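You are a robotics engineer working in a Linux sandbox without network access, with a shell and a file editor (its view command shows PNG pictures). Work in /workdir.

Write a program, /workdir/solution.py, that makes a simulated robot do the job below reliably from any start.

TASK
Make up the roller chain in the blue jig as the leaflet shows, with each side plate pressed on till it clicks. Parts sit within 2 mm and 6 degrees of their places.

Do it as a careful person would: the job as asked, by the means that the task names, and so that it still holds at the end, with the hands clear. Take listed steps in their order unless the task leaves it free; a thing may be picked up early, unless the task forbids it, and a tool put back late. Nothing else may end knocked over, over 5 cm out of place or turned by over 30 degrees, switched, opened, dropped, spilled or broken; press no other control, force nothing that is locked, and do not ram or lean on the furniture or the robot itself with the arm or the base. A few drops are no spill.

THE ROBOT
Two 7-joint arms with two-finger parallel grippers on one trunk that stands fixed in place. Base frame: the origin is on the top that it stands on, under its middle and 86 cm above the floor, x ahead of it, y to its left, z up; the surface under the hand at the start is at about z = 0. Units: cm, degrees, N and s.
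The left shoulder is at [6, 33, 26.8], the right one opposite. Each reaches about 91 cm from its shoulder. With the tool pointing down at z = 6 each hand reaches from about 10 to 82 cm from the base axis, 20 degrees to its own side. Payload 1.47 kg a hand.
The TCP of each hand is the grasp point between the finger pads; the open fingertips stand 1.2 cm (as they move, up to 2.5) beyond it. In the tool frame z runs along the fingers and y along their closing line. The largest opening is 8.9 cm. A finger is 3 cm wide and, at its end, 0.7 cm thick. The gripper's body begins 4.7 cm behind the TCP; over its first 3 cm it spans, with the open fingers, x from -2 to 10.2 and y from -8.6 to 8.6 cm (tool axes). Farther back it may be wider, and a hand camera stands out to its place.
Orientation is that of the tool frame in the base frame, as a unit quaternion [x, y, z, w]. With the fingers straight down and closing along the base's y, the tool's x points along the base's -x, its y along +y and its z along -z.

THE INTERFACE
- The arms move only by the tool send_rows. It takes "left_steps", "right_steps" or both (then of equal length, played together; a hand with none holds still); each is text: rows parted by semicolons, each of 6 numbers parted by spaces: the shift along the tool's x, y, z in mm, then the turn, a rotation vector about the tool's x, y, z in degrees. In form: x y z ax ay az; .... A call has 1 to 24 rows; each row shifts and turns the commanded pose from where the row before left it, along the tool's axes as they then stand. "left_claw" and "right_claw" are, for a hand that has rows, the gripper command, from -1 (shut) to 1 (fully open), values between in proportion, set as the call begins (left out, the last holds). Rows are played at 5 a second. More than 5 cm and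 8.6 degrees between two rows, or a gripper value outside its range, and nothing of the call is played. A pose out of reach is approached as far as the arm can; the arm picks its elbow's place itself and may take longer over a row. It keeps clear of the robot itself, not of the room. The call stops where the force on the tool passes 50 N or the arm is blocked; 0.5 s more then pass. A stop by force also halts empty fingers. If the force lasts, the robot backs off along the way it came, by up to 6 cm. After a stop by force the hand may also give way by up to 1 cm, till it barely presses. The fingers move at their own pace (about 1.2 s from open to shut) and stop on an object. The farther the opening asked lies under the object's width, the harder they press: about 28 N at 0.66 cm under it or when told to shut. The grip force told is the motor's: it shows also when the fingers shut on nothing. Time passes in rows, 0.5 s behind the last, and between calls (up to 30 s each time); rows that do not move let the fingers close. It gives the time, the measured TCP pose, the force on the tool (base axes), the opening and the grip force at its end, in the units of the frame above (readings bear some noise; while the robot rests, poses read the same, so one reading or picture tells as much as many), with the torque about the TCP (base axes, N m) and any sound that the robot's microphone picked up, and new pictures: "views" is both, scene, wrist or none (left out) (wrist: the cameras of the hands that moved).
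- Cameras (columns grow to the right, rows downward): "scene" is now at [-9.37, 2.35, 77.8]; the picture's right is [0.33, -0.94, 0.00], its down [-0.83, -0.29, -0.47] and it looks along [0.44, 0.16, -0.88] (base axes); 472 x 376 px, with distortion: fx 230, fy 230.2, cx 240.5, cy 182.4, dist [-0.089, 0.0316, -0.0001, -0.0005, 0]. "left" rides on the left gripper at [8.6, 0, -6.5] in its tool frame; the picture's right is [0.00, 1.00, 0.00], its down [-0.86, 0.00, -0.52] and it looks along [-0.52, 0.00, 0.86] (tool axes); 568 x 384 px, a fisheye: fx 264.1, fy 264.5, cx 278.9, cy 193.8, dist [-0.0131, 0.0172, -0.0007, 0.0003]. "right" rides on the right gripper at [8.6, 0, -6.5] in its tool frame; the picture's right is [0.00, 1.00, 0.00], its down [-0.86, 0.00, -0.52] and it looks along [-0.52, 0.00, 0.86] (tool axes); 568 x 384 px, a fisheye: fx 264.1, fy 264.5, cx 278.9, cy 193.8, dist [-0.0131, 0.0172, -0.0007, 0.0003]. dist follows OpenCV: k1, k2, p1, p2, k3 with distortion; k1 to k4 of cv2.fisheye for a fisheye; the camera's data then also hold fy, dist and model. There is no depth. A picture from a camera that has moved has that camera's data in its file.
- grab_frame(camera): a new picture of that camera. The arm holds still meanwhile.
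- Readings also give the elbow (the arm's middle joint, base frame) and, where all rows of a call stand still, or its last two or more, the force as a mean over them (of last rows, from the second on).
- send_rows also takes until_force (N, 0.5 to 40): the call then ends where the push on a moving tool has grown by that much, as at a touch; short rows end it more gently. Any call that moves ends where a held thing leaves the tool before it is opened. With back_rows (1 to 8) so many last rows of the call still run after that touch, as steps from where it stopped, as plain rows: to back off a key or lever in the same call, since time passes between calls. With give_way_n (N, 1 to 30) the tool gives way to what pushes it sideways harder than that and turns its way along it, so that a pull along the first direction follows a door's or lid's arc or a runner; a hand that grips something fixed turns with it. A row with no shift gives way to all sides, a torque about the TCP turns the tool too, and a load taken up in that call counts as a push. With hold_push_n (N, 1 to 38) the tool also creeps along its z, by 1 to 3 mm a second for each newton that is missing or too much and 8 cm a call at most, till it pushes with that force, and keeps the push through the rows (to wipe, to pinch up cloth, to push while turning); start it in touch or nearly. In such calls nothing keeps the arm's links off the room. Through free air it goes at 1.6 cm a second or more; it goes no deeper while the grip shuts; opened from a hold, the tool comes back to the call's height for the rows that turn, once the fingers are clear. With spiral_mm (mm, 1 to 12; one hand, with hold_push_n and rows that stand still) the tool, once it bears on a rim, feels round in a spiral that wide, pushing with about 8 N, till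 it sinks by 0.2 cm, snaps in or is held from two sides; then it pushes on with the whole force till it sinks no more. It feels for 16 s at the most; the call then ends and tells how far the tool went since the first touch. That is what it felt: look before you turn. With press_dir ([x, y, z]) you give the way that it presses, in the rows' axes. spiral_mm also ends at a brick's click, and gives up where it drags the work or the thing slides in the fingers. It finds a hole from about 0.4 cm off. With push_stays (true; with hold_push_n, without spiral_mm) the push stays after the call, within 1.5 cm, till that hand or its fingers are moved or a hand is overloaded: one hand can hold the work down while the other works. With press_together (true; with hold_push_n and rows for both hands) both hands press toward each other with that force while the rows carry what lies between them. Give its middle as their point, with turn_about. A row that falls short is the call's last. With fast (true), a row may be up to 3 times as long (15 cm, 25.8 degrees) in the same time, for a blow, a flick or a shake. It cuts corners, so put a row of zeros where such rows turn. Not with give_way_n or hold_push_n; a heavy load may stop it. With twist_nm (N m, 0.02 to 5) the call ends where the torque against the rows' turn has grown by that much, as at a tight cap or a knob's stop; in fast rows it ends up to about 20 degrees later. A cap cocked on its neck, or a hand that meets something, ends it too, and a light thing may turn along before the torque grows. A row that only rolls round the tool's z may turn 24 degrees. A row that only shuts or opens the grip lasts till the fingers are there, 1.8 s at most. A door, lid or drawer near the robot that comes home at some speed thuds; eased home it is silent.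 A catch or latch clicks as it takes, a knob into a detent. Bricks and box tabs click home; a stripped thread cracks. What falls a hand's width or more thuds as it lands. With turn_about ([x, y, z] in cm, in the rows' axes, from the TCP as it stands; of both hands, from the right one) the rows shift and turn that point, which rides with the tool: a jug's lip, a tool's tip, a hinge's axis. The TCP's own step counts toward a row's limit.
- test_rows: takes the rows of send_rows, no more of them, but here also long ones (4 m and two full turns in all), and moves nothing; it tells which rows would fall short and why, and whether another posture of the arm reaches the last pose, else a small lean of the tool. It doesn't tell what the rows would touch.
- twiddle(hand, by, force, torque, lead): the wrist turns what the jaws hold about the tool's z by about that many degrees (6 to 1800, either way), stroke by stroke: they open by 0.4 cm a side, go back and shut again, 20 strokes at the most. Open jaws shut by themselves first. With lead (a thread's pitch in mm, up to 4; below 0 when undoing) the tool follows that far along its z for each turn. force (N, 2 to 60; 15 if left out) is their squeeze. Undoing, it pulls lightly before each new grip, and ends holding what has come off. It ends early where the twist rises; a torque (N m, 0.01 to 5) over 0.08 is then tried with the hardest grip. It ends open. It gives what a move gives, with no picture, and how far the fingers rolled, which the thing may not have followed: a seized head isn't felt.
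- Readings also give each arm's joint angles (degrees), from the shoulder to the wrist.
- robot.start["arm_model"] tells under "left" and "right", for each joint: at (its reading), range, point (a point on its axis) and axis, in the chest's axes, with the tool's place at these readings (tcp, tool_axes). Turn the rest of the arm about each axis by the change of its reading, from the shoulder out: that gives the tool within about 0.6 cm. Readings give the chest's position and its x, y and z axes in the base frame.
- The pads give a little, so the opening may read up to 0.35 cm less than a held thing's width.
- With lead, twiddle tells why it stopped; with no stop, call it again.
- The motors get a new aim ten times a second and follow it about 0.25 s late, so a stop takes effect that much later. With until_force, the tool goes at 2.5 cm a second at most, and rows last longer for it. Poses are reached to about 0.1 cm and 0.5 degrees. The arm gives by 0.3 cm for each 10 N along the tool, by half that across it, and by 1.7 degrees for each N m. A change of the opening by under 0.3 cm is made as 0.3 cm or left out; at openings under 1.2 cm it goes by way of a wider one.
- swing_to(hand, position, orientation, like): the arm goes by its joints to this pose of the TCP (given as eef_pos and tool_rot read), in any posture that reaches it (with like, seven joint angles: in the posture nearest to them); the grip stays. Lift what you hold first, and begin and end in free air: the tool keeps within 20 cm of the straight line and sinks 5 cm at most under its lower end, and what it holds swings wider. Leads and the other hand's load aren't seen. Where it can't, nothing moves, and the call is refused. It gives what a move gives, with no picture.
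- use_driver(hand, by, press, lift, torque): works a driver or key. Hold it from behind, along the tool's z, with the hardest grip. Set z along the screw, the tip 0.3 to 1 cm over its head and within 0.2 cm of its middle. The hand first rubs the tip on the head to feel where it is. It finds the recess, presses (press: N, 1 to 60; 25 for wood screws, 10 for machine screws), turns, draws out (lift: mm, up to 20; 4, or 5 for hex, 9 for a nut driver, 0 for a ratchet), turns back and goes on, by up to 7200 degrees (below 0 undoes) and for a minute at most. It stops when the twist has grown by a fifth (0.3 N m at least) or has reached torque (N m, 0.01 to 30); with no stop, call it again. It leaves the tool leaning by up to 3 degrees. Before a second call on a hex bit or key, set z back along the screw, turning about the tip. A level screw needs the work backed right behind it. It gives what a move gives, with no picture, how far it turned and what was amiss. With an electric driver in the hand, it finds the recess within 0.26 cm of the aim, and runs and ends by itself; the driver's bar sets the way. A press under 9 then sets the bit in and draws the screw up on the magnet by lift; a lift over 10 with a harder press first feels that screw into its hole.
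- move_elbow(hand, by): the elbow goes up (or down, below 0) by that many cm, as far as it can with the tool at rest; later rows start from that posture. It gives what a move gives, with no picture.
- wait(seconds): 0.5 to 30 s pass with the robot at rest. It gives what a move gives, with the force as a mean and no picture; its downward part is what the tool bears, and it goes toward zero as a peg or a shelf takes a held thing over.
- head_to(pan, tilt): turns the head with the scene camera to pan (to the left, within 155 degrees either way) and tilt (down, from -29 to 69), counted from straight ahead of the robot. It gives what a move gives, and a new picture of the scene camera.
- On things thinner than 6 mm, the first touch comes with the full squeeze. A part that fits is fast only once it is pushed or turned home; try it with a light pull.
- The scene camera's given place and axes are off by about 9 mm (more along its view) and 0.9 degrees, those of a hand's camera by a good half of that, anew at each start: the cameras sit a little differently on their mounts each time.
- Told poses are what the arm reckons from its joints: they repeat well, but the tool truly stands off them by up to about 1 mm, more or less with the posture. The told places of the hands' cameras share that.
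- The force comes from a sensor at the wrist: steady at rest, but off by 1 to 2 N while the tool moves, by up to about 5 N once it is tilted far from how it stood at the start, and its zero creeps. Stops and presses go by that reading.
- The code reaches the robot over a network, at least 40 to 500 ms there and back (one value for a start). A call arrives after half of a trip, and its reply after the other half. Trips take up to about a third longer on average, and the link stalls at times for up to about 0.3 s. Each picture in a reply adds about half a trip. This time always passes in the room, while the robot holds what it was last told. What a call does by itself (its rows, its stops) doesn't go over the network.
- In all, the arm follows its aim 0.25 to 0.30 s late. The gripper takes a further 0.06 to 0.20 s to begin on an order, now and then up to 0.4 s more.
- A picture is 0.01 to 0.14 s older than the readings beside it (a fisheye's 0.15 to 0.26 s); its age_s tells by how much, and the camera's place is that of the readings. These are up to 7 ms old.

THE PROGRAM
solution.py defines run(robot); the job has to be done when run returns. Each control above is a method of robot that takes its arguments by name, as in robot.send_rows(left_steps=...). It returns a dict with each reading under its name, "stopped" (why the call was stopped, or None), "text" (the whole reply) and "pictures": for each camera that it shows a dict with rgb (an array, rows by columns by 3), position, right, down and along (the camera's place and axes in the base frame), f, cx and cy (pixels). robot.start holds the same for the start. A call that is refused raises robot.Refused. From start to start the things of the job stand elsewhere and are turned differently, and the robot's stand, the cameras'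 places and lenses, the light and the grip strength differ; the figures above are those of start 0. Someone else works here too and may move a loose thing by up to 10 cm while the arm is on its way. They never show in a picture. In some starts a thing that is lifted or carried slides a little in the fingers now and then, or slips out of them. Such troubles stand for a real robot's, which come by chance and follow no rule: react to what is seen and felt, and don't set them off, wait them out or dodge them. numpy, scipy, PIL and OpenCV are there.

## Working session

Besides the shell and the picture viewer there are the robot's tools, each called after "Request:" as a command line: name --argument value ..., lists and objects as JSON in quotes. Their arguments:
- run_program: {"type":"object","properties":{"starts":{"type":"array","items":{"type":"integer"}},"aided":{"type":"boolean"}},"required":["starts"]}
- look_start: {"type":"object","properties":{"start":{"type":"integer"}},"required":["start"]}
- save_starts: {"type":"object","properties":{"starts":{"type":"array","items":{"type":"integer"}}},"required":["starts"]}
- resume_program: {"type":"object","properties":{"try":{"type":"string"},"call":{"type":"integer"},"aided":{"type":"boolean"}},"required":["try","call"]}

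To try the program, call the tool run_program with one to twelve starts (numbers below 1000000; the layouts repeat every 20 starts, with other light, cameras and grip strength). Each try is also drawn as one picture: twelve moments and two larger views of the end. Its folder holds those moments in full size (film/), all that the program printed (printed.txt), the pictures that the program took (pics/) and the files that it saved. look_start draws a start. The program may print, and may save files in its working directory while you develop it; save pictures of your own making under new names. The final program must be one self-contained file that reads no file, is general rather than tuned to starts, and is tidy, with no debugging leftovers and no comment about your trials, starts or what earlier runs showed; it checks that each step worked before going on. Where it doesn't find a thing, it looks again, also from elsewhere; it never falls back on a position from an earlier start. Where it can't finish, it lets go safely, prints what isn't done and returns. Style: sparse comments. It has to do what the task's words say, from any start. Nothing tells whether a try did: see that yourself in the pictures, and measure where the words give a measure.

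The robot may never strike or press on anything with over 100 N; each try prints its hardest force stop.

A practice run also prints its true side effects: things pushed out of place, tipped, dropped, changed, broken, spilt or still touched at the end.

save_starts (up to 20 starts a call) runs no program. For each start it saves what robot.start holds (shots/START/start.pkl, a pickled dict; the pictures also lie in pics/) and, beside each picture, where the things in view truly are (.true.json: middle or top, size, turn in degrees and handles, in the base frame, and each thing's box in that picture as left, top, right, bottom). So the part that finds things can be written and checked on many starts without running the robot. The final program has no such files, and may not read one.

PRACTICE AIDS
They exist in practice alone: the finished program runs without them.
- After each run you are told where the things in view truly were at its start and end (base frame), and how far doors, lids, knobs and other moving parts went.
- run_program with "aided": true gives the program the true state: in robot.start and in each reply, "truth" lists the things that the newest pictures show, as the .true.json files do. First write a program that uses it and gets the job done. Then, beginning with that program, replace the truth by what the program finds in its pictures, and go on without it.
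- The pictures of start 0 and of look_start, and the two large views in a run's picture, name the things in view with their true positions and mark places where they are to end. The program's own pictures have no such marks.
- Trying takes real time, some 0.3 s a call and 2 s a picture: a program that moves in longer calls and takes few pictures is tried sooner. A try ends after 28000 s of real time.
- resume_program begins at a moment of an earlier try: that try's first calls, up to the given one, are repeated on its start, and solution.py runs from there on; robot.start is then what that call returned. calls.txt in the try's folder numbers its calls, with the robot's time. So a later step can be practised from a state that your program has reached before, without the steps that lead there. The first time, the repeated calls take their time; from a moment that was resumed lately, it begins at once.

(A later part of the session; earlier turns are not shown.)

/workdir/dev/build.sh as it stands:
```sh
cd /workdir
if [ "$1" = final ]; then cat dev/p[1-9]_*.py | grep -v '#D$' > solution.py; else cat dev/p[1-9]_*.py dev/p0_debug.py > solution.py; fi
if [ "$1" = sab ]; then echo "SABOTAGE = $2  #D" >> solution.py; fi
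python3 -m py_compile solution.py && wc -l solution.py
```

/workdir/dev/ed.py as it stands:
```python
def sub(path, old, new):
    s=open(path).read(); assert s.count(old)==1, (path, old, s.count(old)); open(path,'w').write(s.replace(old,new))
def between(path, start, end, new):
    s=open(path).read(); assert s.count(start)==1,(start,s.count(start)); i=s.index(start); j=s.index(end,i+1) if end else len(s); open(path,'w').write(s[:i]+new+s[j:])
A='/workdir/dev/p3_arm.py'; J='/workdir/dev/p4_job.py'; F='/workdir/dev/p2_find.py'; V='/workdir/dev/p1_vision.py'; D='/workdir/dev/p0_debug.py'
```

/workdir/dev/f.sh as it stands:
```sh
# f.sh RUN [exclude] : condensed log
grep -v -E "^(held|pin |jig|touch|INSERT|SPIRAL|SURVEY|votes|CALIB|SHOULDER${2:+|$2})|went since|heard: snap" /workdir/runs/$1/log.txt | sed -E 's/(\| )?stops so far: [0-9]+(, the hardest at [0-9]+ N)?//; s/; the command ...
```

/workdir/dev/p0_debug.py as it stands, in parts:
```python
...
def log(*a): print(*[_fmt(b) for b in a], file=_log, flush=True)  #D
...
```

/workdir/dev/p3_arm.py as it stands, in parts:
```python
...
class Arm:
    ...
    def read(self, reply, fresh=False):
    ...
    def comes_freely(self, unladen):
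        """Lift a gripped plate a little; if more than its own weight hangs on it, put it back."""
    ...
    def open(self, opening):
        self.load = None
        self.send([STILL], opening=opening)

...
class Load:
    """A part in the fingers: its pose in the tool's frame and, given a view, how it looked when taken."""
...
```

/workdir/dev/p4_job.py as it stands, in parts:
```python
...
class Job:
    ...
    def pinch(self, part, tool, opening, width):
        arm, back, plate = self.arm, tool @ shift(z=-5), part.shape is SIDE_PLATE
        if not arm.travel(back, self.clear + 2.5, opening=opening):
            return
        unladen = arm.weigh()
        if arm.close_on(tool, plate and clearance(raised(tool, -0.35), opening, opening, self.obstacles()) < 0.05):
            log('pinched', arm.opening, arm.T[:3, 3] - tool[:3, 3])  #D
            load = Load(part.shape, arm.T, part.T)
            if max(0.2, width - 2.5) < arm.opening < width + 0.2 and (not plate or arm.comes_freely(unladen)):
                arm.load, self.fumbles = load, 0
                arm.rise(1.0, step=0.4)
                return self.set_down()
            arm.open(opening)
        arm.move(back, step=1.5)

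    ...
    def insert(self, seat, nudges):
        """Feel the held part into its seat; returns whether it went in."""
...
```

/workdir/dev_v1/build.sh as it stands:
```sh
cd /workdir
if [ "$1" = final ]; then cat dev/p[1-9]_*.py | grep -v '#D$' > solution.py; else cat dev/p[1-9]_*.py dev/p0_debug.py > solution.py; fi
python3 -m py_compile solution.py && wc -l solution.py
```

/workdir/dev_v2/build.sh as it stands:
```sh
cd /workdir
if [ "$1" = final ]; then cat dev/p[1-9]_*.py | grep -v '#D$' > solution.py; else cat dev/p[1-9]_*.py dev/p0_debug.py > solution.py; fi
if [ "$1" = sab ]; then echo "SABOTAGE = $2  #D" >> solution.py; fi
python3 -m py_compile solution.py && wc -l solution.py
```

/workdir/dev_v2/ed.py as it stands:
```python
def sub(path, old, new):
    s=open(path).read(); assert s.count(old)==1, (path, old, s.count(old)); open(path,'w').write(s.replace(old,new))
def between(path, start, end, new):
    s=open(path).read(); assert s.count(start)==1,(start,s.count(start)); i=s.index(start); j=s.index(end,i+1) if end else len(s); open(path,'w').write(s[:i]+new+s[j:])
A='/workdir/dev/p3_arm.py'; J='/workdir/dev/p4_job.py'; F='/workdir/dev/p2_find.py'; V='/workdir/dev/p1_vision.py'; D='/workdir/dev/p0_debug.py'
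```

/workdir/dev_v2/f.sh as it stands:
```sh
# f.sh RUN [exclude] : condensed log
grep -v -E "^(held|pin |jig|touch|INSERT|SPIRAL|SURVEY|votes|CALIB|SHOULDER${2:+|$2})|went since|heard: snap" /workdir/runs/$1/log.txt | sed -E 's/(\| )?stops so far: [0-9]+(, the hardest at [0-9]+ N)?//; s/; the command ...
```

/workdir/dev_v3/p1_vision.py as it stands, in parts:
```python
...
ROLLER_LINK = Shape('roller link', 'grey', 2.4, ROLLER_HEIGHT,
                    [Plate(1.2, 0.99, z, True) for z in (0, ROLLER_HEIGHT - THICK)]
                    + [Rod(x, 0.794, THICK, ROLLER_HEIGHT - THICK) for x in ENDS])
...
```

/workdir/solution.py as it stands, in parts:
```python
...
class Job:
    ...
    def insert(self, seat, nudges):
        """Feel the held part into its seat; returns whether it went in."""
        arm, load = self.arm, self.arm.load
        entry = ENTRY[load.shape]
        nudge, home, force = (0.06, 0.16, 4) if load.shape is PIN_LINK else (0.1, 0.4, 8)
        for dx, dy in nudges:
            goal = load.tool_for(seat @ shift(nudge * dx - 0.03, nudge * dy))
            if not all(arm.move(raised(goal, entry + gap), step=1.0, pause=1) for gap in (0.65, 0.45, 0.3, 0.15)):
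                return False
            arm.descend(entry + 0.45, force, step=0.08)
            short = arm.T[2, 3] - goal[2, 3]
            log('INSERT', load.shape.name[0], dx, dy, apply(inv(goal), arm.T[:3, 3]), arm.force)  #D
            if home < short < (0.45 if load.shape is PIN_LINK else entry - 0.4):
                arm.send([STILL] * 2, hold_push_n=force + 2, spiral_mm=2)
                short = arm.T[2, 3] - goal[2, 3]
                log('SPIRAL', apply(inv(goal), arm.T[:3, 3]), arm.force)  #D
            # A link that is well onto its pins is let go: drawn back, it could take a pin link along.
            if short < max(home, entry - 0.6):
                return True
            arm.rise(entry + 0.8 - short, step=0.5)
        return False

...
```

```bash
cd /workdir && python3 - <<'E'
import sys; sys.path.insert(0,'/workdir/dev')
from ed import *
sub(J,'''            load = Load(part.shape, arm.T, part.T)
            if max(0.2, width - 2.5) < arm.opening < width + 0.2 and (not plate or arm.comes_freely(unladen)):
''','''            load, gripped = Load(part.shape, arm.T, part.T), arm.opening > max(0.2, width - 2.5)
            if gripped and plate:
                gripped = abs(arm.opening - ROLLER_LINK.width) > 0.25 and arm.comes_freely(unladen)
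            if gripped:
''')
E
sh dev/f.sh 028_start62 "part|PRESS|strays|SET DOWN" | cut -c1-125
```

```text
v14 SABOTAGE pin link seat [-5.33 -0.22] 2.14
v14 DROPPED
v17 ADOPT? -5.08
v18 placed p [0.03 0.01 0.01 0.00 0.00 0.14] 0.22 share 0.93
v18 ADOPT? 0.00
v19 placed p [0.04 -0.03 0.01 0.00 0.00 -0.62] 0.23 share 0.93
v19 ADOPT? 5.08
v20 placed p [0.02 -0.02 0.02 0.00 0.00 -0.27] 0.23 share 0.86
v23 askew pin link [-4.71 5.06 -0.54] tilt 118.93 up [-0.87 -0.04 -0.48] scores [0.68
v23 pinch 16 merit -2.38 yaw 3.40 pitch 0.00 along -0.00 room 0.25 bite 0.31 skew 1.16 askew 118.93 w 4.62
v23 pinched 4.51 [0.01 -0.02 0.07]
v26 ADOPT? -5.08
v27 placed p [0.02 -0.02 0.02 0.00 0.00 -1.55] 0.23 share 0.93
v27 ADOPT? 0.00
v28 placed p [0.01 0.01 0.02 0.00 0.00 0.23] 0.22 share 0.94
v28 ADOPT? 5.08
v29 placed p [0.01 0.02 0.03 0.00 0.00 0.08] 0.24 share 0.85
v32 askew pin link [26.04 5.95 -0.85] tilt 100.86 up [0.00 0.98 -0.19] scores [0.71
v32 pinch 16 merit -0.97 yaw 90.08 pitch -24.00 along -1.20 room 0.25 bite 0.26 skew 0.53 askew 25.00 w 4.61
v32 pinched 4.51 [0.06 0.10 0.06]
v41 placed p [-0.05 0.05 -0.03 -0.00 0.00 -0.31] 0.86 share 0.95
v44 SABOTAGE pin link seat [0.28 -0.19] -2.54
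v44 DROPPED
v47 ADOPT? 0.00
v48 placed p [-0.03 -0.04 0.02 -0.00 -0.00 -0.36] 0.39 share 0.96
v48 ADOPT? 5.08
v49 placed p [0.04 0.00 0.04 -0.00 -0.00 -0.01] 0.22 share 0.86
v52 askew pin link [0.05 -0.15 1.58] tilt 10.20 up [-0.17 -0.03 0.98] scores [0.84
v52 pinch 15 merit 0.43 yaw -9.48 pitch -12.00 along -0.00 room 0.25 bite 0.60 skew 2.34 askew 25.00 w 3.37
v52 pinched 3.39 [0.03 0.10 0.02]
v56 placed p [0.04 0.09 -0.03 0.00 -0.00 -0.98] 0.86 share 0.97
v62 placed p [-0.03 0.04 -0.02 -0.00 -0.00 -0.36] 0.83 share 0.97
v65 SABOTAGE pin link seat [5.18 -0.16] -0.57
v65 DROPPED
v68 ADOPT? 5.08
v69 placed p [0.01 0.01 0.03 0.00 0.00 0.33] 0.23 share 0.86
v72 askew pin link [4.65 4.55 -0.20] tilt 133.27 up [-0.73 -0.01 -0.69] scores [0.91
v72 pinch 16 merit -1.57 yaw -178.85 pitch 0.00 along -0.60 room 0.25 bite 0.60 skew 0.53 askew 133.27 w 4.61
v72 pinched 4.51 [0.09 -0.07 0.11]
v75 ADOPT? 5.08
v76 placed p [0.01 0.01 0.04 0.00 0.00 0.19] 0.23 share 0.85
v79 askew pin link [25.91 2.10 -0.84] tilt 100.79 up [0.07 0.98 -0.19] scores [0.74
v79 pinch 15 merit -0.87 yaw 86.22 pitch -24.00 along -1.80 room 0.25 bite 0.31 skew 0.46 askew 25.00 w 4.61
v79 pinched 4.51 [-0.07 -0.03 -0.05]
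v83 placed p [0.03 0.08 -0.09 0.00 0.00 -1.08] 0.90 share 0.94
v84 placed p [-0.03 0.04 -0.05 0.00 0.00 -0.42] 0.85 share 0.96
v90 placed p [0.10 0.01 -0.05 0.00 -0.00 -0.32] 0.81 share 0.97
v96 placed r [0.02 -0.02 -0.07 -0.00 -0.00 -0.61] 0.87 share 0.92
v99 SABOTAGE roller link seat [-2.84 -0.15] 0.50
v99 DROPPED
v102 ADOPT? -2.54
v103 placed r [0.08 -0.00 -0.02 -0.00 -0.00 0.59] 0.20 share 0.95
v103 ADOPT? 2.54
v104 placed r [-0.00 0.05 -0.00 -0.00 -0.00 0.40] 0.21 share 0.75
v104 ADOPT? 7.62
v105 placed r [0.05 0.04 -0.03 -0.00 0.00 0.18] 0.19 share 0.40
v108 askew roller link [-2.76 -0.16 4.03] tilt 0.11 up [-0.00 0.00 1.00] scores [0.88
v108 pinch 15 merit 0.55 yaw 89.16 pitch 0.00 along -0.00 room 0.25 bite 0.60 skew 0.09 askew 25.00 w 2.39
v108 pinched 2.40 [-0.03 0.07 -0.03]
v112 placed p [0.03 0.06 -0.06 -0.00 -0.00 -0.23] 0.89 share 0.97
v113 placed p [-0.11 0.03 -0.02 -0.00 -0.00 -0.05] 0.91 share 0.95
v114 placed r [0.07 -0.01 -0.06 0.00 0.00 -0.87] 0.87 share 0.92
v120 placed r [-0.04 -0.01 -0.04 -0.00 0.00 0.06] 0.75 share 0.95
v126 placed r [0.02 0.03 -0.03 0.00 0.00 -0.09] 0.76 share 0.96
v132 placed r [-0.03 0.01 -0.03 -0.00 0.00 0.12] 0.78 share 0.95
v137 MISSED
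v139 MISSED
v143 placed r [0.01 -0.05 -0.04 0.00 0.00 1.18] 0.88 share 0.93
v144 placed r [0.02 0.01 -0.04 0.00 0.00 -0.32] 0.80 share 0.96
v145 placed r [-0.04 0.04 0.02 0.00 0.00 0.35] 0.79 share 0.96
```

```bash
cd /workdir && awk '/^  view/{v=$2; next}{if (v>=133 && v<=152) print "v" v, $0}' runs/028_start62/log.txt | grep -v -E "SURVEY|placed r|went since" | cut -c1-120; grep CALIB runs/028_start62/log.txt; grep -c "^INSERT s" runs/02[78]*/log.txt | tr '\n' ' ' | sed 's/runs\///g; s/\/log.txt//g'
```

```text
v134 part s [-8.60 10.54 -0.70 0.05 0.16 -179.95] [0.95 0.82] lean 0.68
v136 held s 0.85 0.85 px 0.08
v137 held s 0.85 0.85 px 0.08
v137 jig [0.01 0.00 0.01 0.00 0.00 0.04] [0.98 1.00]
v137 INSERT s 0 0 [0.03 -0.00 -0.43] [-0.30 0.00 0.80]
v137 INSERT s 0 0 [0.02 -0.01 -0.44] [-0.50 0.40 0.90]
v137 INSERT s -1 0 [-0.00 -0.06 -0.68] [-0.40 0.20 0.90]
v137 MISSED
v138 held s 0.85 0.84 px 0.09
v139 held s 0.85 0.81 px 0.06
v139 jig [-0.04 -0.02 -0.00 0.00 -0.02 -0.08] [0.98 0.99]
v139 INSERT s 0 0 [-0.03 0.01 -0.45] [-0.20 0.10 0.70]
v139 INSERT s 1 0 [-0.00 0.02 -0.44] [-0.30 0.40 0.90]
v139 INSERT s 0 -1 [0.00 0.02 -0.43] [-0.10 0.30 1.10]
v139 INSERT s 0 1 [0.04 -0.04 -0.71] [0.00 0.30 0.80]
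v139 MISSED
v139 SET DOWN [-14.00 6.00 -1.50 0.03 0.15 -179.69] pitch 0 short 0.21
v148 part s [-14.05 5.94 -1.57 -0.02 -0.15 179.62] [0.95 0.94] lean 0.41
v150 held s 0.89 0.85 px 0.11
v151 held s 0.89 0.82 px 0.21
v151 jig [-0.04 0.01 -0.00 -0.01 0.04 -0.01] [0.99 0.99]
v151 INSERT s 0 0 [0.01 -0.03 -0.08] [-0.40 0.00 1.00]
v152 placed s [-0.01 0.08 0.05 0.00 -0.00 -0.86] 0.81 share 0.77
v152 touch [0.05 -0.01 0.39]
v152   NOTE t=1512.0 press [36.40 15.87 9.78] heard: snap
v152 PRESS [0.00 -0.03 0.24] [-3.10 0.80 23.00] True [-0.42 -0.17 1.32]
CALIBRATED [36.41 20.93 4.58 0.00 0.00 89.96] [-0.18 0.17 -0.49 0.18 0.25 0.41] [0.99 0.98 0.95 0.91 0.94 0.94 0.87 0.83 0.97]
027_start200:3 027_start203:4 027_start215:3 027_start216:3 027_start235:3 027_start252:3 027_start255:3 027_start274:3 027_start280:3 027_start299:3 027_start31:3 027_start51:3 028_start60:3 028_start61:3 028_start62:10 028_start63:2 
```

```bash
cd /workdir && python3 - <<'E'
import glob,re,numpy as np
S={'s':[],'r':[],'p':[]}; Z=[]; P=[]
for f in sorted(glob.glob('runs/01[0-9]_*/log.txt')+glob.glob('runs/02[78]_*/log.txt')):
    t=open(f).read()
    for k,z in re.findall(r'^INSERT (\w) \S+ \S+ \[\S+ \S+ (\S+)\]',t,re.M): S[k].append(-float(z))
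    z=re.findall(r'^CALIBRATED \[\S+ \S+ (\S+)',t,re.M); p=re.findall(r'^PRESS \[\S+ \S+ (\S+)\].*True',t,re.M)
    if z and p: Z.append((float(z[0]),float(p[0]),f[5:-8]))
for k,a in S.items():
    h,e=np.histogram(a,np.r_[-1,np.arange(-0.1,0.91,0.05),5]); print(k,' '.join('%.2f:%d'%(x,n) for x,n in zip(e,h) if n))
Z.sort(); print(len(Z),Z[:5],Z[-5:])
E
```

```text
s -1.00:2 -0.10:12 -0.05:8 0.00:4 0.05:17 0.10:33 0.15:44 0.20:24 0.25:16 0.30:2 0.35:1 0.40:7 0.55:2 0.60:1 0.65:2 0.70:1
r -1.00:11 -0.10:54 -0.05:83 0.00:32 0.05:4 0.70:2 0.90:26
p -0.10:12 -0.05:37 0.00:31 0.05:6 0.10:2 0.15:1 0.20:5 0.25:25 0.30:20 0.35:11 0.40:1
48 [(4.58, 0.24, '028_start62'), (4.63, 0.08, '011_start7'), (4.66, 0.15, '015_start102'), (4.7, 0.09, '028_start63'), (4.71, 0.09, '015_start108')] [(4.8, 0.02, '011_start16'), (4.81, -0.03, '017_start13'), (4.81, -0.02, '015_start100'), (4.81, 0.02, '015_start105'), (4.82, -0.0, '015_start107')]
```

```bash
cd /workdir && python3 - <<'E'
import sys; sys.path.insert(0,'/workdir/dev')
from ed import *
sub(J,"else (0.1, 0.4, 8)","else (0.1, 0.5, 8)")
E
sh dev/build.sh sab "(7,8,9)"; echo "KINDS = dict(p=['seat'], r=['seat'], s=['seat'])  #D" >> solution.py; echo "FLIP = (7,)  #D" >> solution.py
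```

```text
1579 solution.py
```

Request:
run_program --starts '[62,63,48,64,73]'

```text
start 62: the program ran to its end; ended at 1273 s after 773 calls; force stops 0; side effects: none; picture: runs/029_start62/film.png
truly, at the start (base frame, cm): pin link middle [40.8, 41.0, 4.9], turned -86.0 degrees; pin link middle [33.8, 42.2, 4.9], turned -96.0 degrees; pin link middle [26.8, 41.0, 4.9], turned -87.0 degrees; roller link middle [43.3, 1.0, 4.4], turned -93.0 degrees; roller link middle [37.3, -1.0, 4.4], turned -85.0 degrees; roller link middle [31.3, 1.0, 4.4], turned -88.0 degrees; roller link middle [25.3, -1.0, 4.4], turned -95.0 degrees; side plate middle [25.8, 29.5, 4.2], turned -90.0 degrees; side plate middle [25.8, 21.0, 4.2], turned -90.0 degrees; side plate middle [25.8, 12.5, 4.2], turned -90.0 degrees; bottom second sixteen-drawer parts cabinet drawer middle [61.3, 49.9, 38.9], slid to 0.0 (shut 0.0, open 12.5); bottom left sixteen-drawer parts cabinet drawer middle [61.3, 59.6, 38.9], slid to 0.0 (shut 0.0, open 12.5); bottom third sixteen-drawer parts cabinet drawer middle [61.3, 40.2, 38.9], slid to 0.0 (shut 0.0, open 12.5); wing nut middle [58.4, 32.0, 38.1], turned 102.0 degrees; bottom right sixteen-drawer parts cabinet drawer middle [61.3, 30.5, 38.9], slid to 0.0 (shut 0.0, open 12.5); paint can lid middle [58.0, 60.0, 9.8], turned -90.0 degrees
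truly, at the end (base frame, cm): pin link middle [36.4, 15.8, 6.1], turned -91.0 degrees; pin link middle [36.4, 20.9, 6.1], turned -92.0 degrees; pin link middle [36.4, 26.0, 6.1], turned -92.0 degrees; roller link middle [36.4, 18.4, 5.9], turned -90.0 degrees; roller link middle [36.4, 23.5, 5.9], turned -89.0 degrees; roller link middle [36.4, 13.3, 5.9], turned -90.0 degrees; roller link middle [36.4, 28.5, 5.9], turned -88.0 degrees; side plate middle [36.4, 26.0, 7.2], turned -92.0 degrees; side plate middle [36.4, 15.8, 7.2], turned -91.0 degrees; side plate middle [36.4, 21.0, 7.2], turned 88.0 degrees; chain jig middle [36.4, 20.9, 4.8], turned -90.0 degrees; chain parts board middle [34.3, 21.0, 2.0], turned -90.0 degrees; chain leaflet middle [58.0, 18.0, 13.0], turned -90.0 degrees; corded drill middle [39.1, -50.1, 3.1], turned 180.0 degrees; drill trigger middle [37.0, -48.4, 2.3], slid to -0.0 (shut 0.0, open 0.8); burred steel strip middle [41.0, -25.0, 0.3], turned 86.0 degrees
truly, parts that move: bottom second sixteen-drawer parts cabinet drawer slides from 0 (shut) to 125 (open) mm: 0 at the start, 0 to 0 on the way, 0 at the end; bottom left sixteen-drawer parts cabinet drawer slides from 0 (shut) to 125 (open) mm: 0 at the start, 0 to 0 on the way, 0 at the end; bottom third sixteen-drawer parts cabinet drawer slides from 0 (shut) to 125 (open) mm: 0 at the start, 0 to 0 on the way, 0 at the end; bottom right sixteen-drawer parts cabinet drawer slides from 0 (shut) to 125 (open) mm: 0 at the start, 0 to 0 on the way, 0 at the end; drill trigger slides from 0 (shut) to 8 (open) mm: -0 at the start, -0 to -0 on the way, -0 at the end; nail slides from 0 (shut) to 36 (open) mm: 0 at the start, 0 to 0 on the way, 0 at the end; drill chuck turns from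 0 (shut) to 360 (open) degrees: 0 at the start, 0 to 0 on the way, 0 at the end

start 63: the program ran to its end; ended at 1230 s after 735 calls; force stops 0; side effects: none; picture: runs/029_start63/film.png
truly, at the start (base frame, cm): pin link middle [40.8, 51.0, 4.9], turned -86.0 degrees; pin link middle [33.8, 52.2, 4.9], turned -96.0 degrees; pin link middle [26.8, 51.0, 4.9], turned -87.0 degrees; roller link middle [43.3, 11.0, 4.4], turned -93.0 degrees; roller link middle [37.3, 9.0, 4.4], turned -85.0 degrees; roller link middle [31.3, 11.0, 4.4], turned -88.0 degrees; roller link middle [25.3, 9.0, 4.4], turned -95.0 degrees; side plate middle [25.8, 39.5, 4.2], turned -90.0 degrees; side plate middle [25.8, 31.0, 4.2], turned -90.0 degrees; side plate middle [25.8, 22.5, 4.2], turned -90.0 degrees; wing nut middle [58.4, 42.0, 38.1], turned 102.0 degrees; bottom third sixteen-drawer parts cabinet drawer middle [61.3, 50.2, 38.9], slid to 0.0 (shut 0.0, open 12.5); bottom right sixteen-drawer parts cabinet drawer middle [61.3, 40.5, 38.9], slid to 0.0 (shut 0.0, open 12.5); bottom second sixteen-drawer parts cabinet drawer middle [61.3, 59.9, 38.9], slid to 0.0 (shut 0.0, open 12.5); chain jig middle [36.3, 31.0, 4.8], turned -90.0 degrees; nail middle [56.0, -15.0, 8.1], slid to 0.0 (shut 0.0, open 3.6)
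truly, at the end (base frame, cm): pin link middle [36.4, 25.8, 6.1], turned -92.0 degrees; pin link middle [36.3, 30.9, 6.1], turned -91.0 degrees; pin link middle [36.3, 36.0, 6.1], turned -91.0 degrees; roller link middle [36.4, 28.4, 5.9], turned -90.0 degrees; roller link middle [36.3, 33.5, 5.9], turned -89.0 degrees; roller link middle [36.3, 23.4, 5.9], turned -88.0 degrees; roller link middle [36.4, 38.6, 5.9], turned -90.0 degrees; side plate middle [36.4, 25.8, 7.2], turned -92.0 degrees; side plate middle [36.3, 36.0, 7.2], turned -91.0 degrees; side plate middle [36.3, 31.0, 7.2], turned 89.0 degrees; chain jig middle [36.4, 31.0, 4.8], turned -90.0 degrees; chain parts board middle [34.3, 31.0, 2.0], turned -90.0 degrees; corded drill middle [39.1, -40.1, 3.1], turned 180.0 degrees; chain leaflet middle [58.0, 28.0, 13.0], turned -90.0 degrees; drill trigger middle [37.0, -38.4, 2.3], slid to -0.0 (shut 0.0, open 0.8); drill chuck middle [50.6, -33.5, 3.1], turned to 0.0 degrees (shut 0.0, open 360.0)
truly, parts that move: bottom third sixteen-drawer parts cabinet drawer slides from 0 (shut) to 125 (open) mm: 0 at the start, 0 to 0 on the way, 0 at the end; bottom right sixteen-drawer parts cabinet drawer slides from 0 (shut) to 125 (open) mm: 0 at the start, 0 to 0 on the way, 0 at the end; bottom second sixteen-drawer parts cabinet drawer slides from 0 (shut) to 125 (open) mm: 0 at the start, 0 to 0 on the way, 0 at the end; nail slides from 0 (shut) to 36 (open) mm: 0 at the start, 0 to 0 on the way, 0 at the end; drill trigger slides from 0 (shut) to 8 (open) mm: -0 at the start, -0 to -0 on the way, -0 at the end; drill chuck turns from 0 (shut) to 360 (open) degrees: 0 at the start, 0 to 0 on the way, 0 at the end

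start 48: the program ran to its end; ended at 2854 s after 2110 calls; force stops 0; side effects: none; picture: runs/029_start48/film.png
truly, at the start (base frame, cm): pin link middle [35.8, 46.0, 4.9], turned -86.0 degrees; pin link middle [28.8, 47.2, 4.9], turned -96.0 degrees; pin link middle [21.8, 46.0, 4.9], turned -87.0 degrees; roller link middle [38.3, 6.0, 4.4], turned -93.0 degrees; roller link middle [32.3, 4.0, 4.4], turned -85.0 degrees; roller link middle [26.3, 6.0, 4.4], turned -88.0 degrees; roller link middle [20.3, 4.0, 4.4], turned -95.0 degrees; side plate middle [20.8, 34.5, 4.2], turned -90.0 degrees; side plate middle [20.8, 26.0, 4.2], turned -90.0 degrees; side plate middle [20.8, 17.5, 4.2], turned -90.0 degrees; bottom second sixteen-drawer parts cabinet drawer middle [56.3, 54.9, 38.9], slid to 0.0 (shut 0.0, open 12.5); bottom third sixteen-drawer parts cabinet drawer middle [56.3, 45.2, 38.9], slid to 0.0 (shut 0.0, open 12.5); bottom right sixteen-drawer parts cabinet drawer middle [56.3, 35.5, 38.9], slid to 0.0 (shut 0.0, open 12.5); paint can lid middle [53.0, 65.0, 9.8], turned -90.0 degrees; chain leaflet middle [53.0, 23.0, 13.0], turned -90.0 degrees; nail middle [51.0, -20.0, 8.1], slid to 0.0 (shut 0.0, open 3.6)
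truly, at the end (base frame, cm): pin link middle [31.2, 20.9, 6.1], turned -91.0 degrees; pin link middle [31.2, 26.0, 6.1], turned -92.0 degrees; pin link middle [31.2, 31.1, 6.1], turned -90.0 degrees; roller link middle [31.2, 23.5, 5.9], turned -91.0 degrees; roller link middle [31.2, 28.6, 5.9], turned -89.0 degrees; roller link middle [31.2, 18.4, 5.9], turned -87.0 degrees; roller link middle [31.2, 33.7, 5.9], turned -89.0 degrees; side plate middle [31.2, 26.0, 7.2], turned -92.0 degrees; side plate middle [33.2, 24.5, 5.1], turned -123.0 degrees; side plate middle [31.1, 21.0, 7.2], turned 89.0 degrees; chain jig middle [31.2, 26.0, 4.8], turned -90.0 degrees; chain parts board middle [29.3, 26.0, 2.0], turned -90.0 degrees; corded drill middle [34.1, -45.1, 3.1], turned -180.0 degrees; chain leaflet middle [53.0, 23.0, 13.0], turned -90.0 degrees; drill trigger middle [32.1, -43.4, 2.3], slid to -0.0 (shut 0.0, open 0.8); drill chuck middle [45.6, -38.5, 3.1], turned to 0.0 degrees (shut 0.0, open 360.0)
truly, parts that move: bottom second sixteen-drawer parts cabinet drawer slides from 0 (shut) to 125 (open) mm: 0 at the start, 0 to 0 on the way, 0 at the end; bottom third sixteen-drawer parts cabinet drawer slides from 0 (shut) to 125 (open) mm: 0 at the start, 0 to 0 on the way, 0 at the end; bottom right sixteen-drawer parts cabinet drawer slides from 0 (shut) to 125 (open) mm: 0 at the start, 0 to 0 on the way, 0 at the end; nail slides from 0 (shut) to 36 (open) mm: 0 at the start, 0 to 0 on the way, 0 at the end; drill chuck turns from 0 (shut) to 360 (open) degrees: 0 at the start, 0 to 0 on the way, 0 at the end; bottom left sixteen-drawer parts cabinet drawer slides from 0 (shut) to 125 (open) mm: 0 at the start, 0 to 0 on the way, 0 at the end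; drill trigger slides from 0 (shut) to 8 (open) mm: -0 at the start, -0 to -0 on the way, -0 at the end
Stopped: no side plate could be brought to its place
Not done: side plate at +5.1 cm along the jig is not in place

start 64: the program ran to its end; ended at 1062 s after 836 calls; force stops 0; side effects: none; picture: runs/029_start64/film.png
truly, at the start (base frame, cm): pin link middle [40.8, 41.0, 4.9], turned -86.0 degrees; pin link middle [33.8, 42.2, 4.9], turned -96.0 degrees; pin link middle [26.8, 41.0, 4.9], turned -87.0 degrees; roller link middle [43.3, 1.0, 4.4], turned -93.0 degrees; roller link middle [37.3, -1.0, 4.4], turned -85.0 degrees; roller link middle [31.3, 1.0, 4.4], turned -88.0 degrees; roller link middle [25.3, -1.0, 4.4], turned -95.0 degrees; side plate middle [25.8, 29.5, 4.2], turned -90.0 degrees; side plate middle [25.8, 21.0, 4.2], turned -90.0 degrees; side plate middle [25.8, 12.5, 4.2], turned -90.0 degrees; nut middle [58.4, 41.8, 37.6], turned 102.0 degrees; bottom second sixteen-drawer parts cabinet drawer middle [61.3, 49.9, 38.9], slid to 0.0 (shut 0.0, open 12.5); bottom third sixteen-drawer parts cabinet drawer middle [61.3, 40.2, 38.9], slid to 0.0 (shut 0.0, open 12.5); wing nut middle [58.4, 32.1, 38.1], turned 102.0 degrees; bottom right sixteen-drawer parts cabinet drawer middle [61.3, 30.5, 38.9], slid to 0.0 (shut 0.0, open 12.5); paint can lid middle [58.0, 60.0, 9.8], turned -90.0 degrees
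truly, at the end (base frame, cm): pin link middle [36.4, 15.9, 6.1], turned -91.0 degrees; pin link middle [36.4, 21.0, 6.1], turned -91.0 degrees; pin link middle [36.4, 26.0, 6.1], turned -91.0 degrees; roller link middle [36.4, 18.5, 5.9], turned -89.0 degrees; roller link middle [36.4, 23.6, 5.9], turned -89.0 degrees; roller link middle [36.4, 13.4, 5.9], turned -90.0 degrees; roller link middle [36.4, 28.6, 5.9], turned -89.0 degrees; side plate middle [36.4, 26.0, 7.2], turned -91.0 degrees; side plate middle [36.4, 15.9, 7.2], turned -91.0 degrees; side plate middle [36.4, 21.1, 7.2], turned 89.0 degrees; chain jig middle [36.4, 21.0, 4.8], turned -90.0 degrees; chain parts board middle [34.3, 21.0, 2.0], turned -90.0 degrees; chain leaflet middle [58.0, 18.0, 13.0], turned -90.0 degrees; corded drill middle [39.1, -50.1, 3.1], turned -180.0 degrees; drill trigger middle [37.1, -48.4, 2.3], slid to -0.0 (shut 0.0, open 0.8); burred steel strip middle [41.0, -25.0, 0.3], turned 86.0 degrees
truly, parts that move: bottom second sixteen-drawer parts cabinet drawer slides from 0 (shut) to 125 (open) mm: 0 at the start, 0 to 0 on the way, 0 at the end; bottom third sixteen-drawer parts cabinet drawer slides from 0 (shut) to 125 (open) mm: 0 at the start, 0 to 0 on the way, 0 at the end; bottom right sixteen-drawer parts cabinet drawer slides from 0 (shut) to 125 (open) mm: 0 at the start, 0 to 0 on the way, 0 at the end; drill chuck turns from 0 (shut) to 360 (open) degrees: 0 at the start, 0 to 0 on the way, 0 at the end; nail slides from 0 (shut) to 36 (open) mm: 0 at the start, 0 to 0 on the way, 0 at the end; bottom left sixteen-drawer parts cabinet drawer slides from 0 (shut) to 125 (open) mm: 0 at the start, 0 to 0 on the way, 0 at the end; drill trigger slides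 from 0 (shut) to 8 (open) mm: -0 at the start, -0 to -0 on the way, -0 at the end

start 73: the program ran to its end; ended at 1626 s after 940 calls; force stops 1, the hardest at 50 N; side effects: none; picture: runs/029_start73/film.png
truly, at the start (base frame, cm): pin link middle [35.8, 41.0, 4.9], turned -86.0 degrees; pin link middle [28.8, 42.2, 4.9], turned -96.0 degrees; pin link middle [21.8, 41.0, 4.9], turned -87.0 degrees; roller link middle [38.3, 1.0, 4.4], turned -93.0 degrees; roller link middle [32.3, -1.0, 4.4], turned -85.0 degrees; roller link middle [26.3, 1.0, 4.4], turned -88.0 degrees; roller link middle [20.3, -1.0, 4.4], turned -95.0 degrees; side plate middle [20.8, 29.5, 4.2], turned -90.0 degrees; side plate middle [20.8, 21.0, 4.2], turned -90.0 degrees; side plate middle [20.8, 12.5, 4.2], turned -90.0 degrees; bottom second sixteen-drawer parts cabinet drawer middle [56.3, 49.9, 38.9], slid to 0.0 (shut 0.0, open 12.5); bottom third sixteen-drawer parts cabinet drawer middle [56.3, 40.2, 38.9], slid to 0.0 (shut 0.0, open 12.5); wing nut middle [53.4, 32.0, 38.1], turned 102.0 degrees; bottom right sixteen-drawer parts cabinet drawer middle [56.3, 30.5, 38.9], slid to 0.0 (shut 0.0, open 12.5); chain leaflet middle [53.0, 18.0, 13.0], turned -90.0 degrees; nail middle [51.0, -25.0, 8.1], slid to 0.0 (shut 0.0, open 3.6)
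truly, at the end (base frame, cm): pin link middle [31.3, 15.8, 6.1], turned -91.0 degrees; pin link middle [31.3, 20.9, 6.1], turned -92.0 degrees; pin link middle [31.3, 26.0, 6.1], turned -92.0 degrees; roller link middle [31.3, 18.4, 5.9], turned -89.0 degrees; roller link middle [31.3, 23.5, 5.9], turned -89.0 degrees; roller link middle [31.3, 13.3, 5.9], turned -89.0 degrees; roller link middle [31.3, 28.6, 5.9], turned -89.0 degrees; side plate middle [31.3, 26.0, 7.2], turned -92.0 degrees; side plate middle [31.3, 20.9, 7.2], turned -92.0 degrees; side plate middle [31.3, 15.9, 7.2], turned 89.0 degrees; chain jig middle [31.3, 20.9, 4.8], turned -90.0 degrees; chain parts board middle [29.3, 21.0, 2.0], turned -90.0 degrees; chain leaflet middle [53.0, 18.0, 13.0], turned -90.0 degrees; corded drill middle [34.1, -50.1, 3.1], turned 180.0 degrees; burred steel strip middle [36.0, -25.0, 0.3], turned 86.0 degrees; drill trigger middle [32.0, -48.4, 2.3], slid to -0.0 (shut 0.0, open 0.8)
truly, parts that move: bottom second sixteen-drawer parts cabinet drawer slides from 0 (shut) to 125 (open) mm: 0 at the start, 0 to 0 on the way, 0 at the end; bottom third sixteen-drawer parts cabinet drawer slides from 0 (shut) to 125 (open) mm: 0 at the start, 0 to 0 on the way, 0 at the end; bottom right sixteen-drawer parts cabinet drawer slides from 0 (shut) to 125 (open) mm: 0 at the start, 0 to 0 on the way, 0 at the end; nail slides from 0 (shut) to 36 (open) mm: 0 at the start, 0 to 0 on the way, 0 at the end; drill chuck turns from 0 (shut) to 360 (open) degrees: 0 at the start, 0 to 0 on the way, 0 at the end; bottom left sixteen-drawer parts cabinet drawer slides from 0 (shut) to 125 (open) mm: 0 at the start, 0 to 0 on the way, 0 at the end; drill trigger slides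 from 0 (shut) to 8 (open) mm: -0 at the start, -0 to -0 on the way, -0 at the end
```

```bash
cd /workdir; sh dev/f.sh 029_start48 "part|PRESS|strays|placed|ADOPT|WEIGHT|HANDED" | cut -c1-135 | sed -n 1,48p; echo; grep -B4 -A3 -m1 "stops so far" runs/029_start73/log.txt | cut -c1-220; for d in runs/029_*; do grep -c "heard: snap" $d/log.txt; done | tr '\n' ' '
```

```text
v56 SABOTAGE flip
v57 SET DOWN [-26.00 2.00 -1.50 0.00 -0.00 -89.49] pitch 0 short 0.00
v57 DROPPED
v70 TAKE OFF 1.99 [-0.03 -0.02 0.45]
v71 SET DOWN [-26.00 2.00 -1.50 0.04 -0.04 -90.37] pitch 0 short -0.00
v96 SABOTAGE side plate seat [0.39 -0.29] -1.20
v96 DROPPED
v104 askew side plate [0.29 -2.10 0.22] tilt 8.01 up [0.14 0.02 0.99] scores [0.85
v104 pinch 1 merit -2.01 yaw -13.83 pitch 0.00 along 1.80 room 0.21 bite 0.14 skew 0.85 askew 25.00 w 4.38
v104   NOTE t=802.7 close_on [35.49 25.68 7.59] stopped in row 1 (left hand): the held thing left the tool
v104 pinched 0.00 [0.23 -0.20 0.33]
v112 askew side plate [-0.83 -2.19 0.22] tilt 8.49 up [0.15 -0.00 0.99] scores [0.84
v115 askew side plate [-0.81 -2.16 0.21] tilt 7.54 up [0.13 0.02 0.99] scores [0.86
v118 askew side plate [-0.85 -2.16 0.20] tilt 7.73 up [0.13 -0.01 0.99] scores [0.88
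v126 askew side plate [-0.81 -2.18 0.20] tilt 8.64 up [0.15 0.00 0.99] scores [0.83
v129 askew side plate [-0.82 -2.16 0.19] tilt 8.03 up [0.14 0.01 0.99] scores [0.86
v132 askew side plate [-0.84 -2.19 0.19] tilt 7.83 up [0.14 -0.00 0.99] scores [0.86
v140 askew side plate [-0.84 -2.18 0.20] tilt 8.23 up [0.14 0.00 0.99] scores [0.83
v143 askew side plate [-0.83 -2.16 0.19] tilt 6.86 up [0.12 0.02 0.99] scores [0.86
v146 askew side plate [-0.85 -2.17 0.20] tilt 7.89 up [0.14 -0.01 0.99] scores [0.86
v146 pinch 1 merit -4.04 yaw -22.14 pitch -0.00 along 1.80 room -0.05 bite 0.19 skew 0.65 askew 25.00 w 4.38
v146   NOTE t=1107.8 close_on [35.44 24.28 7.23] stopped in row 1 (left hand): the held thing left the tool
v146 pinched 0.00 [0.34 -0.19 0.13]
v154 askew side plate [-1.48 -1.83 0.29] tilt 10.13 up [0.18 0.01 0.98] scores [0.82
v157 askew side plate [-1.45 -1.80 0.30] tilt 8.58 up [0.14 0.05 0.99] scores [0.87
v160 askew side plate [-1.51 -1.85 0.23] tilt 5.99 up [0.10 0.00 0.99] scores [0.82
v162   NOTE t=1219.2 move [20.29 28.96 11.42] right hand out of reach, approached as far as the arm can: row 20 (row 20: the arm would 
v175 askew side plate [-1.47 -1.92 0.25] tilt 7.62 up [0.13 0.03 0.99] scores [0.83
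v178 askew side plate [-1.47 -1.94 0.27] tilt 9.40 up [0.16 0.02 0.99] scores [0.84
v181 askew side plate [-1.48 -1.97 0.25] tilt 8.08 up [0.14 -0.00 0.99] scores [0.84
v188 askew side plate [-1.46 -1.94 0.28] tilt 8.43 up [0.15 0.02 0.99] scores [0.85
v191 askew side plate [-1.45 -1.92 0.27] tilt 8.37 up [0.14 0.03 0.99] scores [0.85
v194 askew side plate [-1.48 -1.95 0.25] tilt 7.65 up [0.13 0.00 0.99] scores [0.85
v201 askew side plate [-1.46 -1.92 0.27] tilt 7.42 up [0.12 0.03 0.99] scores [0.81
v204 askew side plate [-1.44 -1.93 0.24] tilt 6.99 up [0.12 0.04 0.99] scores [0.84
v207 askew side plate [-1.49 -1.94 0.27] tilt 8.12 up [0.14 -0.00 0.99] scores [0.85
v215 askew side plate [-1.46 -1.93 0.25] tilt 8.02 up [0.14 0.01 0.99] scores [0.85
v218 askew side plate [-1.45 -1.92 0.25] tilt 8.11 up [0.14 0.03 0.99] scores [0.84
v221 askew side plate [-1.50 -1.94 0.25] tilt 7.51 up [0.13 -0.00 0.99] scores [0.86
v228 askew side plate [-1.41 -1.93 0.26] tilt 8.42 up [0.14 0.03 0.99] scores [0.83
v231 askew side plate [-1.40 -1.92 0.29] tilt 8.91 up [0.15 0.03 0.99] scores [0.84
v234 askew side plate [-1.43 -1.95 0.25] tilt 8.22 up [0.14 -0.01 0.99] scores [0.86
v241 askew side plate [-1.45 -1.90 0.25] tilt 7.35 up [0.13 0.02 0.99] scores [0.83
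v244 askew side plate [-1.44 -1.91 0.27] tilt 9.34 up [0.16 0.02 0.99] scores [0.84
v247 askew side plate [-1.46 -1.93 0.24] tilt 8.16 up [0.14 -0.01 0.99] scores [0.87
v255 askew side plate [-1.42 -1.92 0.32] tilt 13.14 up [0.23 0.00 0.97] scores [0.81
v258 askew side plate [-1.44 -1.91 0.29] tilt 8.35 up [0.14 0.03 0.99] scores [0.85
v261 askew side plate [-1.46 -1.93 0.27] tilt 8.60 up [0.15 -0.01 0.99] scores [0.88

  view 64 t=586.7 pick left w 3.52 q 49 -50 -4 176 -4 53 -41
  view 65 t=590.8 locate left w 3.52 q 54 -32 0 169 0 42 -35
part s [-8.47 10.52 -0.75 -0.02 0.05 -179.87] [0.95 0.84] lean 0.16
  view 66 t=598.8 grab left w 2.00 q 54 -24 0 171 -1 32 -34
  NOTE t=600.8 move [21.05 12.49 7.39] stops so far: 1, the hardest at 50 N
SABOTAGE flip
  NOTE t=604.7 move [30.12 33.04 27.93] stops so far: 1, the hardest at 50 N
SHOULDER [0.00 -49.30 3.60 147.10 -6.80 81.90 7.70] [3.20 -48.60 -2.40 147.30 -1.60 81.30 1.60]
2 3 3 3 3 
```

```bash
cd /workdir && ls && wc -l dev/*.py && cat dev/build.sh && ls runs 2>/dev/null | tail -8
```

```text
__pycache__
dev
dev_v1
dev_v2
dev_v3
ov.py
pics
runs
shots
solution.py
start0
    49 dev/ba0.py
    42 dev/base.py
     5 dev/ed.py
    19 dev/ik.py
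    19 dev/lv.py
     9 dev/mont.py
     8 dev/ms.py
    14 dev/ortho.py
    41 dev/p0_debug.py
   396 dev/p1_vision.py
   219 dev/p2_find.py
   297 dev/p3_arm.py
   625 dev/p4_job.py
     7 dev/sum.py
    25 dev/t1.py
    12 dev/t10.py
    13 dev/t11.py
    37 dev/t12.py
     9 dev/t13.py
    33 dev/t2.py
    22 dev/t3.py
    23 dev/t4.py
    12 dev/t5.py
     9 dev/t6.py
    13 dev/t7.py
     9 dev/t8.py
    23 dev/t9.py
    30 dev/vis0.py
  2020 total
cd /workdir
if [ "$1" = final ]; then cat dev/p[1-9]_*.py | grep -v '#D$' > solution.py; else cat dev/p[1-9]_*.py dev/p0_debug.py > solution.py; fi
if [ "$1" = sab ]; then echo "SABOTAGE = $2  #D" >> solution.py; fi
python3 -m py_compile solution.py && wc -l solution.py
028_start61
028_start62
028_start63
029_start48
029_start62
029_start63
029_start64
029_start73
```

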